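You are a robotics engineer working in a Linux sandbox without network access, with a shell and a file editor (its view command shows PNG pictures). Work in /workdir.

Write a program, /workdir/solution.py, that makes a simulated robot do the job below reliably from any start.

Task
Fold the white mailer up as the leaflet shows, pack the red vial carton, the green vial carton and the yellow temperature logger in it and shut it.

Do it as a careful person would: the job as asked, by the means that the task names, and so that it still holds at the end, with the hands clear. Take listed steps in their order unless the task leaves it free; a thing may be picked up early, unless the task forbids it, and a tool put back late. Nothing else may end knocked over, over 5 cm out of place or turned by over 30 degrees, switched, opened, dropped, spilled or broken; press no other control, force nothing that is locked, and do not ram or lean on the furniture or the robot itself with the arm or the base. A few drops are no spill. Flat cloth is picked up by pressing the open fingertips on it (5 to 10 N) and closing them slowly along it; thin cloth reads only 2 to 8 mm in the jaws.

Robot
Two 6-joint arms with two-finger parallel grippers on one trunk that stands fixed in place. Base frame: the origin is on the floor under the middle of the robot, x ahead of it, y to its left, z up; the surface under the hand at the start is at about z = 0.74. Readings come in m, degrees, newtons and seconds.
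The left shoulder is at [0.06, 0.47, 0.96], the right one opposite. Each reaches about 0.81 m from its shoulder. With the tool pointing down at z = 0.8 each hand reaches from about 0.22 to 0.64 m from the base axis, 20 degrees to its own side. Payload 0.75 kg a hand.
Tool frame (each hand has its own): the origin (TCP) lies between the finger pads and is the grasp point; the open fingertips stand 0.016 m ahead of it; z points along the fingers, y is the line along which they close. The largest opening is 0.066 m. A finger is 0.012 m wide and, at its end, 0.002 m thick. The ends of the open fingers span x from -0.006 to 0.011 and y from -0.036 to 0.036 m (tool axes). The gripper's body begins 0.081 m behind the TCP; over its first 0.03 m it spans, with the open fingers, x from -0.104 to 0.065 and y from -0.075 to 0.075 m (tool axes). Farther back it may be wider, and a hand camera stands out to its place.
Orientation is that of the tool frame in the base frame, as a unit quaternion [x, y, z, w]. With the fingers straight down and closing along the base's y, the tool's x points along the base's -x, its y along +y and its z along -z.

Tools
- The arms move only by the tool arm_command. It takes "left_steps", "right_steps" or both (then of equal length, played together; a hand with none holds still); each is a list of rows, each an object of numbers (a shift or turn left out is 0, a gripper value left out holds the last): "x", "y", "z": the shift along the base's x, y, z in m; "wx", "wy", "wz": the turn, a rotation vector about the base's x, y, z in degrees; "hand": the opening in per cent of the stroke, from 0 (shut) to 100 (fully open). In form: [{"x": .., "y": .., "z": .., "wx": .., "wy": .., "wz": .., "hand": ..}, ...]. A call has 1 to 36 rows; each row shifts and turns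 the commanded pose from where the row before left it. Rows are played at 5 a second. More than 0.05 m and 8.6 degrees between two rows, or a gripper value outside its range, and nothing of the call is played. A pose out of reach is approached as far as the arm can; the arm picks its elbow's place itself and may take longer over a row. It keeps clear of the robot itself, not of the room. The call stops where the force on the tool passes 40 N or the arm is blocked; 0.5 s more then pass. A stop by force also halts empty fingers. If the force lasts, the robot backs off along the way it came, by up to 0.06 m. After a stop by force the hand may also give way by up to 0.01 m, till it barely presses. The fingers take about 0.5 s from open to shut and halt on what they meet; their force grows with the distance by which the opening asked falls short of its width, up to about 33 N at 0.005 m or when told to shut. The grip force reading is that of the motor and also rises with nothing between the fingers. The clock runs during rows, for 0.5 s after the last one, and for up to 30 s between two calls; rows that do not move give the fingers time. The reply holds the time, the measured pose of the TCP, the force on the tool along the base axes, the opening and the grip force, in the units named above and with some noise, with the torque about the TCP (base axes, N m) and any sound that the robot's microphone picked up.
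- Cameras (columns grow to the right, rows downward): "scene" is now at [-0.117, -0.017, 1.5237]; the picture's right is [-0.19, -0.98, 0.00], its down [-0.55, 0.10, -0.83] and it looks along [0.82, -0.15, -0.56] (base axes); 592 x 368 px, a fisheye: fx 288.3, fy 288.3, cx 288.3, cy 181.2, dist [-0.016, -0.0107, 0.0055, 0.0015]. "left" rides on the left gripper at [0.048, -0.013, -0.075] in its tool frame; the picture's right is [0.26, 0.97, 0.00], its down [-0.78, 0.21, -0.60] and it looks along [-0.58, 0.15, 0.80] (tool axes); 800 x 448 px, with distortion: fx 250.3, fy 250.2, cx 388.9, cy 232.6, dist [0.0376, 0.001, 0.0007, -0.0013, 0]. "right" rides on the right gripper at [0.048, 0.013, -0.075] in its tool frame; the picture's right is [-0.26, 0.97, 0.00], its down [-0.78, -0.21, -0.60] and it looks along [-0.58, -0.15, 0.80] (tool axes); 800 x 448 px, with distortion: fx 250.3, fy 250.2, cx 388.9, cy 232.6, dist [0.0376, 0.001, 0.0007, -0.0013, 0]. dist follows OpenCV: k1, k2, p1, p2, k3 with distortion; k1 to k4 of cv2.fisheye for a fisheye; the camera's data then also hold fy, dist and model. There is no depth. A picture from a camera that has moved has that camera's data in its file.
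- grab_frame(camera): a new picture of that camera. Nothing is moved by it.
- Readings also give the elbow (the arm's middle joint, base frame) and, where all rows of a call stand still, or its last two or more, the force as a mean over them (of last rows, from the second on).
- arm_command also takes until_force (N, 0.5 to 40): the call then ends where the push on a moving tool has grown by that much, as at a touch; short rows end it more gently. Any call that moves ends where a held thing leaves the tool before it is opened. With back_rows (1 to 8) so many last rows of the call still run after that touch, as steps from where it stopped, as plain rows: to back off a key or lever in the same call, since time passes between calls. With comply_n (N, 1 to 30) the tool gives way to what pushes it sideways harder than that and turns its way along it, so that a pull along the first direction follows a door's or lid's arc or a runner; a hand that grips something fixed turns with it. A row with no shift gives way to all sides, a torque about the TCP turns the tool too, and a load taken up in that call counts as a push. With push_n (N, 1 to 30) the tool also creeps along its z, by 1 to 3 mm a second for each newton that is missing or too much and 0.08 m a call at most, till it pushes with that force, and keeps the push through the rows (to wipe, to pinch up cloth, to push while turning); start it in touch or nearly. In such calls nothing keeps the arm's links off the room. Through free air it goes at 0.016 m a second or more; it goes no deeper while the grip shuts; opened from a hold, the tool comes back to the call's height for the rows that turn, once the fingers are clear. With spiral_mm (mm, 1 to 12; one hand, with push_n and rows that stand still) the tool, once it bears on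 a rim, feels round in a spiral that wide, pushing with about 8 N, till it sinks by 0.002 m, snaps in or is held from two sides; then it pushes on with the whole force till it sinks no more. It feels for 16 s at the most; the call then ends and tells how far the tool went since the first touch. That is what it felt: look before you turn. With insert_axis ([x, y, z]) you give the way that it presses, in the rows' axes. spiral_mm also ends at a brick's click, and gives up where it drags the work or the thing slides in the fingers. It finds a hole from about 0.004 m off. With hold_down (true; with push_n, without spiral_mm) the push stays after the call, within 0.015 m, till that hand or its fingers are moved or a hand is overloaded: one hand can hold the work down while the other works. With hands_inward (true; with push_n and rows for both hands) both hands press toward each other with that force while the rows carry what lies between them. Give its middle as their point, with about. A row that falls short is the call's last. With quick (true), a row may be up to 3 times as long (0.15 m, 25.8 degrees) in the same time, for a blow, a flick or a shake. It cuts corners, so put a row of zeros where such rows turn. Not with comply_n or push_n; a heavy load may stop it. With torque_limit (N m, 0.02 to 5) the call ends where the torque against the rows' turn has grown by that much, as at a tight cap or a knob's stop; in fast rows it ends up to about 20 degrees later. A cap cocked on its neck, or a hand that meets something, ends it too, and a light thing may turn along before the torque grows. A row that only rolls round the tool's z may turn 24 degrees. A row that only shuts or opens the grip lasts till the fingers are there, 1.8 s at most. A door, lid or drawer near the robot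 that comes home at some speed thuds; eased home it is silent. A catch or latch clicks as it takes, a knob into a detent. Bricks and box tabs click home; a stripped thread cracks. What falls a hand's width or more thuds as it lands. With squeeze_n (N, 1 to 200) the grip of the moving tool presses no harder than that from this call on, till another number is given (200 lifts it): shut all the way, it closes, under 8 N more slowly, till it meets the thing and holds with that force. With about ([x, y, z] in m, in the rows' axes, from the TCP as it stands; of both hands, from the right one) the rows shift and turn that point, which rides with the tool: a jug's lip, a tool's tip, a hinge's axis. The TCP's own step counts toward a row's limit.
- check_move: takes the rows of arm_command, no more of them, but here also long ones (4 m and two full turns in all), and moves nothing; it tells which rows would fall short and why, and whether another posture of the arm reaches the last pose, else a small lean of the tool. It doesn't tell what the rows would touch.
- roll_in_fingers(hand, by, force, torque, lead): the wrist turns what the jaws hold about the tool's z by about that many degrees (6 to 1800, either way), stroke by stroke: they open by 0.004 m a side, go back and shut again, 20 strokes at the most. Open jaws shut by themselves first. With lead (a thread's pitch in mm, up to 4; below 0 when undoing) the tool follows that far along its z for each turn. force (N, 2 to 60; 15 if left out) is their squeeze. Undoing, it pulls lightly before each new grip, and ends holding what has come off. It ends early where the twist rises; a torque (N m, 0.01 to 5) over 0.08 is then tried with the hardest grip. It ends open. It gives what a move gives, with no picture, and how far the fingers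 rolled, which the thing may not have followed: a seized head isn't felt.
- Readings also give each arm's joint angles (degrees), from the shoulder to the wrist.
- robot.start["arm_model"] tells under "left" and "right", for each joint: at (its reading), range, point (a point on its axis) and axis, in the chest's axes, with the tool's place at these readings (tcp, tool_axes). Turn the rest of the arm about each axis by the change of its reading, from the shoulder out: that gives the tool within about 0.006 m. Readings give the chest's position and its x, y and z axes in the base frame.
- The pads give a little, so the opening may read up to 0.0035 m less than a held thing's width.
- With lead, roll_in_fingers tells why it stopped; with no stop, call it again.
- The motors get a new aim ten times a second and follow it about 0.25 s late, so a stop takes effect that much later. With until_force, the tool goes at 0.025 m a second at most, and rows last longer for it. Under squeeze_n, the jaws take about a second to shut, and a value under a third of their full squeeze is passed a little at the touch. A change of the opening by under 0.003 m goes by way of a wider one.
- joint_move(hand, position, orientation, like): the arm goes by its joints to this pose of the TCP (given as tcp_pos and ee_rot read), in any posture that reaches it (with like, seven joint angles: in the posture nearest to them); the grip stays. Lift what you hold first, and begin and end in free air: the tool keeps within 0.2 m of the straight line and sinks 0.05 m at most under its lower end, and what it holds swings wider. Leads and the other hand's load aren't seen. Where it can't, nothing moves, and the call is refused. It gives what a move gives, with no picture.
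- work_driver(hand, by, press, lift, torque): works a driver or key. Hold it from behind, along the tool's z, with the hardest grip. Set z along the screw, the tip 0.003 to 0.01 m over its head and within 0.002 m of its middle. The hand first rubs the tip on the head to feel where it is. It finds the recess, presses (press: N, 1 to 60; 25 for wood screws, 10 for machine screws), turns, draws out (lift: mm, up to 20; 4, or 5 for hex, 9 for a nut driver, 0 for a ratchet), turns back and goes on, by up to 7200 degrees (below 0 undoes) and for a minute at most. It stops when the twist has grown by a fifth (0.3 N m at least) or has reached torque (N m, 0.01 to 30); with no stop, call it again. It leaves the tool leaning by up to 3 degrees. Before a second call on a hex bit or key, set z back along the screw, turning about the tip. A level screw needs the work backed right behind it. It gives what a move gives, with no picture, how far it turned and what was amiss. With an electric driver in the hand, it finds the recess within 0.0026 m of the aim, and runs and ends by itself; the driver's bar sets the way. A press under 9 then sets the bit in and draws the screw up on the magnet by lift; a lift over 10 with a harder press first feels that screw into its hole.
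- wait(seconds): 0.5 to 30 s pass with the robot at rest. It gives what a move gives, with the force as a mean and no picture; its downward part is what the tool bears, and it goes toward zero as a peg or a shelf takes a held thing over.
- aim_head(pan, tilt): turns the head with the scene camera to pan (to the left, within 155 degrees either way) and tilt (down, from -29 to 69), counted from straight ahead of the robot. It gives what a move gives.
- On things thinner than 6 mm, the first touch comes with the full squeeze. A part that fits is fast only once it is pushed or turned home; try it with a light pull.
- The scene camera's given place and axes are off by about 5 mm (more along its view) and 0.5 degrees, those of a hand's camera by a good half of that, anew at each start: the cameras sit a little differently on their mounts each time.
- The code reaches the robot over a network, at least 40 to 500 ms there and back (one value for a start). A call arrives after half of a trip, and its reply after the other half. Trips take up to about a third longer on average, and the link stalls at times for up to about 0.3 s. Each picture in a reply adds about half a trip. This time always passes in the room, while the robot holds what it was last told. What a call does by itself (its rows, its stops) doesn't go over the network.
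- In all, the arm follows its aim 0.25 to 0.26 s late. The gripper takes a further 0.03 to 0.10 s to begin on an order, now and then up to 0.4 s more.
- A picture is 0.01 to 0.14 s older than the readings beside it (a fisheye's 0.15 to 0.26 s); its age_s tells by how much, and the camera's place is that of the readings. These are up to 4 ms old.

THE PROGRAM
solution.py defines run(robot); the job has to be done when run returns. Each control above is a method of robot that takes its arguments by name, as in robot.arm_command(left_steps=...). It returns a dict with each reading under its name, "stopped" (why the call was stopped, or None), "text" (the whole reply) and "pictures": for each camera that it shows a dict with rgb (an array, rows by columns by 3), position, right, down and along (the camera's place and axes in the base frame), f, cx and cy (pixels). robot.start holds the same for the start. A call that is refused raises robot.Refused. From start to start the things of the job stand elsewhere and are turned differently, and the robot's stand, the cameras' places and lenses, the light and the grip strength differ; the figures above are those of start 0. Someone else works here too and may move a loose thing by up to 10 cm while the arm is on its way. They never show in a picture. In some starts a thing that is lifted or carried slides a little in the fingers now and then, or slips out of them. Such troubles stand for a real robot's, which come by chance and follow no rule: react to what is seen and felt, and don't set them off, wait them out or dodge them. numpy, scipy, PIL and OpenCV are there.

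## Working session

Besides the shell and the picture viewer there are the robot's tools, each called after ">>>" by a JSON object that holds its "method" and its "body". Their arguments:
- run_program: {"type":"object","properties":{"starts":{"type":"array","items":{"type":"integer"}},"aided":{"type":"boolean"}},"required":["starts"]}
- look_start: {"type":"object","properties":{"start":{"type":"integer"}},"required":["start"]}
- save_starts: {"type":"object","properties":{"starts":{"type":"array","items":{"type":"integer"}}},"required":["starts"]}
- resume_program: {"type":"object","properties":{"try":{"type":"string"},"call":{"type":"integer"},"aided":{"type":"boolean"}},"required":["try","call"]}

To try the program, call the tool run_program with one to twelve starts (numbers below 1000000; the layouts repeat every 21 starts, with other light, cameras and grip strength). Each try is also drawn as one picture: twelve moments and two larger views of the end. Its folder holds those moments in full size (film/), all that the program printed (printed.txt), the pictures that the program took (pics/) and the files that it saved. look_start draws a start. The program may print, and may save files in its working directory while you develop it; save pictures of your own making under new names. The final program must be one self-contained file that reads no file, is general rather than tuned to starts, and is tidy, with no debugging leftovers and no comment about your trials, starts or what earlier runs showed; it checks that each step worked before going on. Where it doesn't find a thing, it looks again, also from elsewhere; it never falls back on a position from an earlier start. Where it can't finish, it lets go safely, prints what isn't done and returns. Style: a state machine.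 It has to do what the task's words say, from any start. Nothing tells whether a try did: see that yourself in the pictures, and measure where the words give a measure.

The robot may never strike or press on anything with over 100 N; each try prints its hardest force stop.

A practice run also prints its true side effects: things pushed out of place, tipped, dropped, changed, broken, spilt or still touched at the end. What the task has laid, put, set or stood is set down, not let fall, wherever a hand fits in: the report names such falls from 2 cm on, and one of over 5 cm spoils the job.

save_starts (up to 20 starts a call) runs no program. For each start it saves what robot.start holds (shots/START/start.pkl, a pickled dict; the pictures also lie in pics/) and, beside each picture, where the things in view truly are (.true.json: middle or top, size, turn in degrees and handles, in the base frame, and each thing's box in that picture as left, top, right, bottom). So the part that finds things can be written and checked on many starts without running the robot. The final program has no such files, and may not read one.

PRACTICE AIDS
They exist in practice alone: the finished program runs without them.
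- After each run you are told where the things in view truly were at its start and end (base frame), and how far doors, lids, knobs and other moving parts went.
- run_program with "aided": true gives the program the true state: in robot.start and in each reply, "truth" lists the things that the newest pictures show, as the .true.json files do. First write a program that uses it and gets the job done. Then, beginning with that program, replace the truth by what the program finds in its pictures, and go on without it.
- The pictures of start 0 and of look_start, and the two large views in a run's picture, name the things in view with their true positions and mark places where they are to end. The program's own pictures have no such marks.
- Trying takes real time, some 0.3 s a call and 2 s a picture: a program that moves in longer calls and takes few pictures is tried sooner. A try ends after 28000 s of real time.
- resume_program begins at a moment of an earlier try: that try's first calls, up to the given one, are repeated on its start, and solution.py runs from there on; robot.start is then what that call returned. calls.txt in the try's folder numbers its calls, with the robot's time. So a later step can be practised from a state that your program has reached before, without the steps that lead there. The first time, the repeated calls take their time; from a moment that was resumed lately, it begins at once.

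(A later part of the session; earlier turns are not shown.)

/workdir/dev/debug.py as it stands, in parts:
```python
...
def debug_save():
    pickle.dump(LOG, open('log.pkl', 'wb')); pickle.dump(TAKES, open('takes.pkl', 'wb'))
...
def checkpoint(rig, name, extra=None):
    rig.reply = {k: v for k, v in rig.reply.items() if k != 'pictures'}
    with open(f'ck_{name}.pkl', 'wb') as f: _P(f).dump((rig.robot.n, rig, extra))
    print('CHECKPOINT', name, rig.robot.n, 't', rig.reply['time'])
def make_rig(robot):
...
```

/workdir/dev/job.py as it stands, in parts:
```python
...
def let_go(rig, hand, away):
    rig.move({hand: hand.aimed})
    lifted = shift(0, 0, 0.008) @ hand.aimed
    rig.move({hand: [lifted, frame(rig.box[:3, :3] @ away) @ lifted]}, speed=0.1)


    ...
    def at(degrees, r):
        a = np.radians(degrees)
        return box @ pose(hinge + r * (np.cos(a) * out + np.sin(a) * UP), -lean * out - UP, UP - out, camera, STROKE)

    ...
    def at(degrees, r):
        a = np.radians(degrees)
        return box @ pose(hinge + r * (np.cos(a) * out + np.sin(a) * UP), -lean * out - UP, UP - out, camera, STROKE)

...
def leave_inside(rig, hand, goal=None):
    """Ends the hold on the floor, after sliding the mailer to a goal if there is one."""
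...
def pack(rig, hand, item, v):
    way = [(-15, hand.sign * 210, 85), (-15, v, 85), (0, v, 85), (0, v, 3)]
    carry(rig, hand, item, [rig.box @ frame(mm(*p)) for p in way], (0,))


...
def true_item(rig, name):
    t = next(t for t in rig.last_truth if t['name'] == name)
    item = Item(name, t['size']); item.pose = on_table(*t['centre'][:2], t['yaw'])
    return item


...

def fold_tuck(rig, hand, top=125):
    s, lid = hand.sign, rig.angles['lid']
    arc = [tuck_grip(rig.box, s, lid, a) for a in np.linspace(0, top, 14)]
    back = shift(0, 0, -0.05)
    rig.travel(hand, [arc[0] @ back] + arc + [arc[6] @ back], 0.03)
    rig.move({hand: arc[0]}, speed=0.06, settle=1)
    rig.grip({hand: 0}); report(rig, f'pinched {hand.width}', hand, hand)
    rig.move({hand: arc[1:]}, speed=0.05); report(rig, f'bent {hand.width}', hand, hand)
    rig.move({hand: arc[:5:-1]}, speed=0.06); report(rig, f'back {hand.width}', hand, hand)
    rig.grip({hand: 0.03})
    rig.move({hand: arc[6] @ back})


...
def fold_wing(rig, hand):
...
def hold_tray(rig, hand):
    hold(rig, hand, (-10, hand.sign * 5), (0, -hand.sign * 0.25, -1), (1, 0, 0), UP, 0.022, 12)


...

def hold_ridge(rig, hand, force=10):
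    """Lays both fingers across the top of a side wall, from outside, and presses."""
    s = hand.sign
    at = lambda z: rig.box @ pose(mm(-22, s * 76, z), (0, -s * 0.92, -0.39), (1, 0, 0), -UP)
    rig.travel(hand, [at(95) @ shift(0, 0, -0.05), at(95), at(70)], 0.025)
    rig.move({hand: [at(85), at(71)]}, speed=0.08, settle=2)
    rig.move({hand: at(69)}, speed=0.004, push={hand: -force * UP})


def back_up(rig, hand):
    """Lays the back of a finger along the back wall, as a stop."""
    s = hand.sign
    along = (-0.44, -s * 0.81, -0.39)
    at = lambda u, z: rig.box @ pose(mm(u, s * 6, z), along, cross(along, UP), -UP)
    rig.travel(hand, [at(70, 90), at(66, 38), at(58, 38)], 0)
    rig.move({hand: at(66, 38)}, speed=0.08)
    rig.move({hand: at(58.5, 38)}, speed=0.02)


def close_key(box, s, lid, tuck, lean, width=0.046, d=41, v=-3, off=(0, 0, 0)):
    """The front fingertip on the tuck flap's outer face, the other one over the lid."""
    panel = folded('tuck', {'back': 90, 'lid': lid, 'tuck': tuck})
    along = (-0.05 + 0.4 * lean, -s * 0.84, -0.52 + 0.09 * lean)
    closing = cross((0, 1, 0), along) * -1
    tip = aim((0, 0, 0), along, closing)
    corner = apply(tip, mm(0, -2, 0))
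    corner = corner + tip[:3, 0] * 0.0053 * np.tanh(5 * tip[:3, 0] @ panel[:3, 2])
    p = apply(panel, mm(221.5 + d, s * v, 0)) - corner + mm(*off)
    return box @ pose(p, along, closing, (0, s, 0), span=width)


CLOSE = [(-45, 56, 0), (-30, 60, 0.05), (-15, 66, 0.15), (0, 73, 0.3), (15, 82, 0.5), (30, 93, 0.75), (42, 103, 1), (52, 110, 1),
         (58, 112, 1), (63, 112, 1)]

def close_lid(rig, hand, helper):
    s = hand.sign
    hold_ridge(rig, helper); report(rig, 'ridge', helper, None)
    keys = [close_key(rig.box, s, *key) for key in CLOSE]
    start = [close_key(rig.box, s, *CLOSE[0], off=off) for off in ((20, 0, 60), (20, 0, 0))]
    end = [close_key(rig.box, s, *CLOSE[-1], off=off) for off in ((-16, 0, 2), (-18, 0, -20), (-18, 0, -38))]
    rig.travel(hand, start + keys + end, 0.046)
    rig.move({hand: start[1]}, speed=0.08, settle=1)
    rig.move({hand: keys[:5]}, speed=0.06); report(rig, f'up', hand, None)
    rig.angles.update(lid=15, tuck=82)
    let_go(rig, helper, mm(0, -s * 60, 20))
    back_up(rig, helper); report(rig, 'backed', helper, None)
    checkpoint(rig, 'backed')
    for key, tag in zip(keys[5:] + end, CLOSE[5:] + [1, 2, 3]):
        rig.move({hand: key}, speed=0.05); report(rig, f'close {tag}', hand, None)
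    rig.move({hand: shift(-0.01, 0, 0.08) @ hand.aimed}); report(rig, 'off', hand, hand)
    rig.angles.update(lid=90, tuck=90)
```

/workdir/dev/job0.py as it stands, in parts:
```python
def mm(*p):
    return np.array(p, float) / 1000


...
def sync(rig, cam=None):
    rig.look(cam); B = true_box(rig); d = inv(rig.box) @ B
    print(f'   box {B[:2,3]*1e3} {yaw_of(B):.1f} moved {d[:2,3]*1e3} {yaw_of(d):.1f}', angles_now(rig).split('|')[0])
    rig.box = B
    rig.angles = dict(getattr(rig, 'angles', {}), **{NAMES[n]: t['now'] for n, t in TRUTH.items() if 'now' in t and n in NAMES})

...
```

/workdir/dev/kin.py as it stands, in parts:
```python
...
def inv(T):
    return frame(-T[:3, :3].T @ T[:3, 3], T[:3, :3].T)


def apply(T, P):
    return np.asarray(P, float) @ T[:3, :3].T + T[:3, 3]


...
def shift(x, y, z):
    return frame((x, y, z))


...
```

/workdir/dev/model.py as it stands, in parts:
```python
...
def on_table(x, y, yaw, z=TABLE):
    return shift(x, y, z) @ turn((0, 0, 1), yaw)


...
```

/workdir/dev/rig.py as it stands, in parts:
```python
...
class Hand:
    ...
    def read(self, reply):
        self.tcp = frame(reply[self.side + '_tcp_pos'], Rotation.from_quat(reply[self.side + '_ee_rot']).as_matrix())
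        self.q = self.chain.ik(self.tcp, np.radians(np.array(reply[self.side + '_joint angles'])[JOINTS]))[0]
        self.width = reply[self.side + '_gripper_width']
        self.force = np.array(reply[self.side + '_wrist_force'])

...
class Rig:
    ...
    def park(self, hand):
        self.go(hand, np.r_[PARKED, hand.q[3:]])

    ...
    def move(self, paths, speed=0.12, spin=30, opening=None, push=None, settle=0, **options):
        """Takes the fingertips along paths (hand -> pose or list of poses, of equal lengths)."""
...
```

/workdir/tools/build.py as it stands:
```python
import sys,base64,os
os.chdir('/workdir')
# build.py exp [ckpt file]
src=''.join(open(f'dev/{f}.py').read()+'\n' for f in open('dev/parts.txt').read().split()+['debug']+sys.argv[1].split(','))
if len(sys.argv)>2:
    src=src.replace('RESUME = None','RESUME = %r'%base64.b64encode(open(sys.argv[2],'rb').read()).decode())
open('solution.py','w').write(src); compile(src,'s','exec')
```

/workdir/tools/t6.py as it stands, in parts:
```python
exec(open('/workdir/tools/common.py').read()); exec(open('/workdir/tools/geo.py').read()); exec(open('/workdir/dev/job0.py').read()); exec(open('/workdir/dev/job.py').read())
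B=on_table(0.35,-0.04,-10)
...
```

>>> {"method": "resume_program", "body": {"try": "076_start0", "call": 639, "aided": true}}

```text
start 0: the program ran to its end; ended at 866 s after 46 calls; force stops 0; side effects: none; picture: runs/079_start0/film.png
truly, at the start (base frame, m): white mailer middle [0.323, -0.028, 0.741], turned -106.0 degrees; red vial carton middle [0.319, 0.277, 0.756], turned -115.0 degrees; white mailer inside top [0.327, -0.029, 0.743], turned -106.0 degrees; green vial carton middle [0.436, 0.258, 0.756], turned -93.0 degrees; yellow temperature logger middle [0.35, -0.436, 0.749], turned -130.0 degrees; white mailer left wall top middle [0.367, 0.126, 0.741], turned to 0.0 degrees (shut 90.0, open 0.0); white mailer left outer wall middle [0.358, 0.092, 0.741], turned to -0.0 degrees (shut 90.0, open 0.0); white mailer left front ear middle [0.274, 0.105, 0.741], turned to -0.0 degrees (shut 90.0, open 0.0); white mailer left inner wall middle [0.377, 0.159, 0.741], turned to 0.0 degrees (shut 90.0, open 0.0); white mailer right back ear middle [0.372, -0.16, 0.741], turned to 0.0 degrees (shut 90.0, open 0.0); white mailer right outer wall middle [0.288, -0.148, 0.741], turned to -0.0 degrees (shut 90.0, open 0.0); white mailer right wall top middle [0.278, -0.181, 0.741], turned to 0.0 degrees (shut 90.0, open 0.0); white mailer left back ear middle [0.435, 0.058, 0.741], turned to 0.0 degrees (shut 90.0, open 0.0); white mailer right inner wall middle [0.269, -0.214, 0.741], turned to 0.0 degrees (shut 90.0, open 0.0); white mailer back wall middle [0.405, -0.051, 0.741], turned to -0.0 degrees (shut 90.0, open 0.0); white mailer front wall middle [0.241, -0.004, 0.741], turned to 0.0 degrees (shut 90.0, open 0.0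)
truly, at the end (base frame, m): white mailer middle [0.345, 0.014, 0.741], turned -87.0 degrees; red vial carton middle [0.348, 0.059, 0.759], turned -173.0 degrees; white mailer inside top [0.349, 0.014, 0.743], turned -87.0 degrees; green vial carton middle [0.351, -0.026, 0.759], turned -174.0 degrees; yellow temperature logger middle [0.355, 0.01, 0.752], turned 5.0 degrees; white mailer left lid wing middle [0.338, 0.096, 0.821], turned to 90.1 degrees (shut 90.0, open 0.0); white mailer tuck flap middle [0.29, 0.011, 0.868], turned to 49.4 degrees (shut 90.0, open 0.0); white mailer left wall top middle [0.34, 0.104, 0.804], turned to 93.7 degrees (shut 90.0, open 0.0); white mailer lid middle [0.358, 0.015, 0.838], turned to 48.4 degrees (shut 90.0, open 0.0); white mailer left outer wall middle [0.339, 0.107, 0.773], turned to 89.6 degrees (shut 90.0, open 0.0); white mailer back wall middle [0.398, 0.017, 0.773], turned to 91.2 degrees (shut 90.0, open 0.0); white mailer front wall middle [0.292, 0.011, 0.773], turned to 91.2 degrees (shut 90.0, open 0.0); white mailer right wall top middle [0.351, -0.076, 0.805], turned to 80.1 degrees (shut 90.0, open 0.0)
truly, parts that move: white mailer left wall top turns from 90 (shut) to 0 (open) degrees: 0 at the start, 0 to 95 on the way, 93.7 at the end; white mailer left outer wall turns from 90 (shut) to 0 (open) degrees: -0 at the start, -0 to 89.7 on the way, 89.6 at the end; white mailer left front ear turns from 90 (shut) to 0 (open) degrees: -0 at the start, -0 to 89.5 on the way, 89.5 at the end; white mailer left inner wall turns from 90 (shut) to 0 (open) degrees: 0 at the start, 0 to 97.9 on the way, 85.7 at the end; white mailer right back ear turns from 90 (shut) to 0 (open) degrees: 0 at the start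, 0 to 0 on the way, 0 at the end; white mailer right outer wall turns from 90 (shut) to 0 (open) degrees: -0 at the start, -0 to 89.6 on the way, 89.6 at the end; white mailer right wall top turns from 90 (shut) to 0 (open) degrees: 0 at the start, 0 to 80.1 on the way, 80.1 at the end; white mailer left back ear turns from 90 (shut) to 0 (open) degrees: 0 at the start, 0 to 0 on the way, 0 at the end
   box [371.1   5. ] -3.7 moved [0. 0.] 0.0 Rwing=91 Lwing=90 Lwall top=81 Rwall top=80 tuck flap=57 Louter=90 Router=90 Linner=98 Rinner=99 
[647] ridge off -0,-1,2 F -5,1,24 Lwall top=95 Lfront ear=90 Linner=86 front=89 back=90 lid=-47 Rfront ear=90 | box 371 5 2 -4 t1
[654] up off 1,1,-2 F 9,7,-3 tuck flap=74 lid=22 | box 371 5 0 -4 t0
[662] backed off -2,2,-12 F 18,-10,-9  | box 370 11 0 -3 t0
CHECKPOINT backed 662 t 847.4
[664] close (30, 93, 0.75) off -1,2,1 F 1,1,5 lid=42 | box 370 11 0 -3 t0
[666] close (42, 103, 1) off -5,4,3 F -1,3,7 lid=59 | box 370 11 0 -3 t0
[668] close (52, 110, 1) off -6,4,1 F -1,3,7 tuck flap=62 lid=75 | box 370 11 0 -3 t0
[670] close (58, 112, 1) off -4,2,0 F -3,-4,6 lid=82 | box 370 11 0 -3 t0
[672] close (63, 112, 1) off -1,2,2 F -6,-9,9 lid=85 tuck flap=53 | box 371 11 0 -3 t0
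[674] close 1 off 2,0,-0 F 6,8,-5  | box 359 13 0 1 t0
[676] close 2 off 3,5,16 F -4,-12,18 lid=87 tuck flap=40 front=91 | box 360 18 0 1 t0
[678] close 3 off 5,10,34 F -7,-15,27 tuck flap=33 | box 363 24 0 1 t0
[680] off off -0,0,-4 F 5,8,-6 tuck flap=49 lid=63 | box 344 14 0 3 t0
   box [345.1  14. ] 3.3 moved [-26.6   7.3] 7.1 lid=48 
CHECKPOINT shut 685 t 865.7
```

```bash
cd /workdir
python3 - <<'E'
s=open('dev/job.py').read()
s=s.replace("def fold_tuck(rig, hand, top=125):","def fold_tuck(rig, hand, top=146):").replace("def hold_ridge(rig, hand, force=10):","def hold_ridge(rig, hand, force=8):")
s=s.replace("rig.move({hand: at(66, 38)}, speed=0.08)","rig.move({hand: at(66, 38)}, speed=0.08, settle=2)")
s=s.replace("width=0.046, d=41,","width=0.046, d=43,")
s=s.replace("""CLOSE = [(-45, 56, 0), (-30, 60, 0.05), (-15, 66, 0.15), (0, 73, 0.3), (15, 82, 0.5), (30, 93, 0.75), (42, 103, 1), (52, 110, 1),
         (58, 112, 1), (63, 112, 1)]""","""CLOSE = [(-45, 68, 0), (-30, 74, 0.05), (-15, 79, 0.15), (0, 84, 0.3), (12, 89, 0.5), (30, 98, 0.75), (42, 106, 1), (52, 111, 1),
         (58, 112, 1), (62, 112, 1)]""")
s=s.replace("    let_go(rig, helper, mm(0, -s * 60, 20))\n","    rig.move({helper: helper.aimed})\n    rig.move({helper: shift(0, 0, 0.01) @ helper.aimed})\n    let_go(rig, helper, mm(0, -s * 60, 10))\n")
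s=s.replace("way = [(-15, hand.sign * 210, 85), (-15, v, 85), (0, v, 85), (0, v, 3)]","way = [(-15, hand.sign * 210, 85), (-15, v, 85), (0, v, 85), (0, v, 4)]")
open('dev/job.py','w').write(s)
E
cat > dev/e4.py <<'E'
def run(robot):
  try:
    rig,_=make_rig(robot); L,R=rig.left,rig.right
    sync(rig)
    items=[true_item(rig,n) for n in ('yellow temperature logger','green vial carton','red vial carton')]
    hold_tray(rig,L); sync(rig)
    fold_tuck(rig,R); sync(rig,R)
    fold_wing(rig,R); sync(rig,R)
    rig.park(R); leave_inside(rig,L,on_table(0.365,0.015,0)); rig.park(L); sync(rig)
    hold_tray(rig,R); sync(rig)
    fold_wing(rig,L); sync(rig,L)
    rig.park(L); leave_inside(rig,R); rig.park(R); sync(rig)
    checkpoint(rig,'wings')
    for item,h,v in zip(items,(R,L,L),(0,-40,40)):
        pack(rig,h,item,v); rig.park(h); sync(rig)
    print([(t['name'],apply(inv(rig.box),t['centre'])*1e3,t['yaw']) for t in rig.last_truth if t['name'] in [i.name for i in items]])
    checkpoint(rig,'packed')
    close_lid(rig,R,L); rig.park(R); let_go(rig,L,mm(15,30,60)); rig.park(L); sync(rig)
    checkpoint(rig,'shut')
  finally: debug_save()
E
python3 tools/build.py job0,job,e4 runs/071_start0/ck_tray.pkl
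```

```text
(no output)
```

>>> {"method": "resume_program", "body": {"try": "071_start0", "call": 505, "aided": true}}

```text
start 0: the program ran to its end; ended at 865 s after 168 calls; force stops 0; side effects: none; picture: runs/080_start0/film.png
truly, at the start (base frame, m): white mailer middle [0.323, -0.028, 0.741], turned -106.0 degrees; red vial carton middle [0.319, 0.277, 0.756], turned -115.0 degrees; white mailer inside top [0.327, -0.029, 0.743], turned -106.0 degrees; green vial carton middle [0.436, 0.258, 0.756], turned -93.0 degrees; yellow temperature logger middle [0.35, -0.436, 0.749], turned -130.0 degrees; white mailer left wall top middle [0.367, 0.126, 0.741], turned to 0.0 degrees (shut 90.0, open 0.0); white mailer left outer wall middle [0.358, 0.092, 0.741], turned to -0.0 degrees (shut 90.0, open 0.0); white mailer left front ear middle [0.274, 0.105, 0.741], turned to -0.0 degrees (shut 90.0, open 0.0); white mailer left inner wall middle [0.377, 0.159, 0.741], turned to 0.0 degrees (shut 90.0, open 0.0); white mailer right back ear middle [0.372, -0.16, 0.741], turned to 0.0 degrees (shut 90.0, open 0.0); white mailer right outer wall middle [0.288, -0.148, 0.741], turned to -0.0 degrees (shut 90.0, open 0.0); white mailer right wall top middle [0.278, -0.181, 0.741], turned to 0.0 degrees (shut 90.0, open 0.0); white mailer left back ear middle [0.435, 0.058, 0.741], turned to 0.0 degrees (shut 90.0, open 0.0); white mailer right inner wall middle [0.269, -0.214, 0.741], turned to 0.0 degrees (shut 90.0, open 0.0); white mailer back wall middle [0.405, -0.051, 0.741], turned to -0.0 degrees (shut 90.0, open 0.0); white mailer front wall middle [0.241, -0.004, 0.741], turned to 0.0 degrees (shut 90.0, open 0.0)
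truly, at the end (base frame, m): white mailer middle [0.327, 0.01, 0.741], turned -80.0 degrees; red vial carton middle [0.324, 0.054, 0.759], turned -167.0 degrees; white mailer inside top [0.331, 0.011, 0.743], turned -80.0 degrees; green vial carton middle [0.337, -0.028, 0.759], turned -170.0 degrees; yellow temperature logger middle [0.337, 0.008, 0.752], turned 11.0 degrees; white mailer tuck flap middle [0.419, 0.026, 0.914], turned to 72.0 degrees (shut 90.0, open 0.0); white mailer lid middle [0.409, 0.024, 0.849], turned to -32.5 degrees (shut 90.0, open 0.0); white mailer left wall top middle [0.312, 0.099, 0.804], turned to 92.9 degrees (shut 90.0, open 0.0); white mailer right lid wing middle [0.408, -0.07, 0.86], turned to 62.1 degrees (shut 90.0, open 0.0); white mailer left outer wall middle [0.311, 0.102, 0.773], turned to 89.6 degrees (shut 90.0, open 0.0); white mailer left inner wall middle [0.312, 0.095, 0.773], turned to 86.4 degrees (shut 90.0, open 0.0); white mailer back wall middle [0.381, 0.02, 0.773], turned to 89.5 degrees (shut 90.0, open 0.0); white mailer right wall top middle [0.342, -0.079, 0.805], turned to 79.9 degrees (shut 90.0, open 0.0); white mailer front wall middle [0.274, 0.001, 0.773], turned to 91.2 degrees (shut 90.0, open 0.0)
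truly, parts that move: white mailer left wall top turns from 90 (shut) to 0 (open) degrees: 0 at the start, 0 to 94.1 on the way, 92.9 at the end; white mailer left outer wall turns from 90 (shut) to 0 (open) degrees: -0 at the start, -0 to 90.4 on the way, 89.6 at the end; white mailer left front ear turns from 90 (shut) to 0 (open) degrees: -0 at the start, -0 to 89.5 on the way, 89.5 at the end; white mailer left inner wall turns from 90 (shut) to 0 (open) degrees: 0 at the start, 0 to 97.9 on the way, 86.4 at the end; white mailer right back ear turns from 90 (shut) to 0 (open) degrees: 0 at the start, 0 to 89.5 on the way, 89.5 at the end; white mailer right outer wall turns from 90 (shut) to 0 (open) degrees: -0 at the start, -0 to 89.6 on the way, 89.6 at the end; white mailer right wall top turns from 90 (shut) to 0 (open) degrees: 0 at the start, 0 to 79.9 on the way, 79.9 at the end; white mailer left back ear turns from 90 (shut) to 0 (open) degrees: 0 at the start, 0 to 90 on the way, 89.5 at the end
off -0,2,4 F -11,-3,14 Rwing=-18 tuck flap=138 back=83 lid=-32 | box 383 -36 0 0 t0
[524] back 0.0015 off 1,1,1 F -8,-0,5 tuck flap=64 Rwing=-5 lid=-34 | box 383 -37 0 0 t0
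   box [383.1 -36.7] 0.0 moved [-0.  -0.6] -0.0 Lfront ear=90 
[533] flat off -1,-1,-2 F -12,-4,6 Rwing=116 back=87 lid=-60 Rback ear=90 | box 390 -31 0 6 t0
[535] off off -2,-1,-4 F 10,3,-8 back=85 Rwing=63 Router=90 | box 390 -31 0 6 t0
   box [389.7 -30.8] 6.3 moved [6.6 6. ] 6.3  
   box [358.   8.] 4.2 moved [-7. -7.] 4.2 lid=-47 
   box [358.3   8. ] 4.4 moved [0.3 0. ] 0.2  
[559] flat off -1,-2,-1 F -8,0,5 Lwing=172 back=88 lid=-44 | box 357 8 0 5 t0
[561] off off -1,0,-5 F 9,-3,-8 Lwing=91 lid=-47 | box 357 8 0 5 t0
   box [357.1   8.3] 5.2 moved [-1.2  0.4] 0.7  
   box [355.9   8.9] 4.8 moved [-1.1  0.8] -0.4  
CHECKPOINT wings 570 t 726.1
[576] grasped 0.0355 off -1,-2,-0 F 6,1,-1  | box 356 9 0 5 t0
[583] down 0.0355 off 1,1,-1 F -1,0,5  | box 356 9 0 5 t0
   box [356.   9.] 4.9 moved [0.1 0. ] 0.2  
[595] grasped 0.0309 off 1,1,-2 F 7,-3,0  | box 356 9 0 5 t0
[602] down 0.0309 off -1,1,-4 F 1,-3,4  | box 356 9 0 5 t0
   box [356.   9.] 4.9 moved [-0.1  0. ] 0.0  
[613] grasped 0.0308 off -0,-1,-1 F -6,2,4  | box 356 9 0 5 t0
[620] down 0.0308 off 0,2,-2 F -1,1,5  | box 356 9 0 5 t0
   box [353.   14.4] 2.8 moved [-2.4  5.6] -2.1  
[('red vial carton', array([ 4. , 42.5, 19. ]), -174.0), ('green vial carton', array([  3.1, -37.6,  19. ]), -176.0), ('yellow temperature logger', array([ 7.8, -3.8, 12. ]), 4.0)]
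CHECKPOINT packed 625 t 812.1
[631] ridge off -0,-2,1 F -6,4,18 Lwall top=94 Linner=87 | box 353 14 0 3 t0
[638] up off 1,-0,-3 F 9,8,-4 tuck flap=99 lid=-16 | box 353 14 0 3 t0
[650] backed off -1,2,-9 F 13,-7,-10 tuck flap=96 | box 344 9 0 6 t0
CHECKPOINT backed 650 t 846.4
[652] close (30, 98, 0.75) off 0,0,-2 F 2,1,4 lid=-20 tuck flap=73 | box 342 8 0 7 t0
[654] close (42, 106, 1) off -1,0,-2 F 2,1,5  | box 342 8 0 7 t0
[656] close (52, 111, 1) off -0,-0,-2 F 2,1,4  | box 342 8 0 7 t0
[658] close (58, 112, 1) off -1,-1,-2 F 3,2,4  | box 342 8 0 7 t0
[660] close (62, 112, 1) off -1,-1,-3 F -2,-5,5  | box 342 8 0 7 t0
[662] close 1 off -0,-1,-4 F 6,9,-9  | box 342 8 0 7 t0
[664] close 2 off 2,4,11 F -5,-12,15 tuck flap=76 | box 344 10 0 5 t0
[666] close 3 off 5,9,29 F -8,-18,26  | box 347 14 0 3 t0
[668] off off -1,-0,-4 F 5,8,-8 lid=-30 tuck flap=74 | box 339 7 0 3 t0
   box [327.   10.1] 9.8 moved [-26.2  -3. ] 7.0 tuck flap=72 lid=-32 
CHECKPOINT shut 673 t 864.4
```

```bash
cd /workdir; wc -l dev/*.py tools/*.py
```

```text
    37 dev/calib.py
    68 dev/debug.py
    14 dev/e1.py
     9 dev/e2.py
    25 dev/e3.py
    20 dev/e4.py
    29 dev/e5.py
   471 dev/job.py
   121 dev/job0.py
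   107 dev/kin.py
    45 dev/lib0.py
   112 dev/model.py
   389 dev/rig.py
   159 dev/view.py
     7 tools/ang.py
     7 tools/build.py
    37 tools/cal.py
     3 tools/common.py
    17 tools/fric.py
    88 tools/geo.py
    13 tools/grip.py
    17 tools/mont.py
    22 tools/ov.py
    18 tools/parts.py
    26 tools/rect.py
    15 tools/summ.py
    16 tools/t1.py
     4 tools/t2.py
     8 tools/t3.py
     9 tools/t4.py
    12 tools/t5.py
     9 tools/t6.py
     7 tools/t7.py
     5 tools/t8.py
     5 tools/t9.py
    18 tools/takes.py
    31 tools/tips.py
    12 tools/top.py
    64 tools/vis0.py
  2076 total
```

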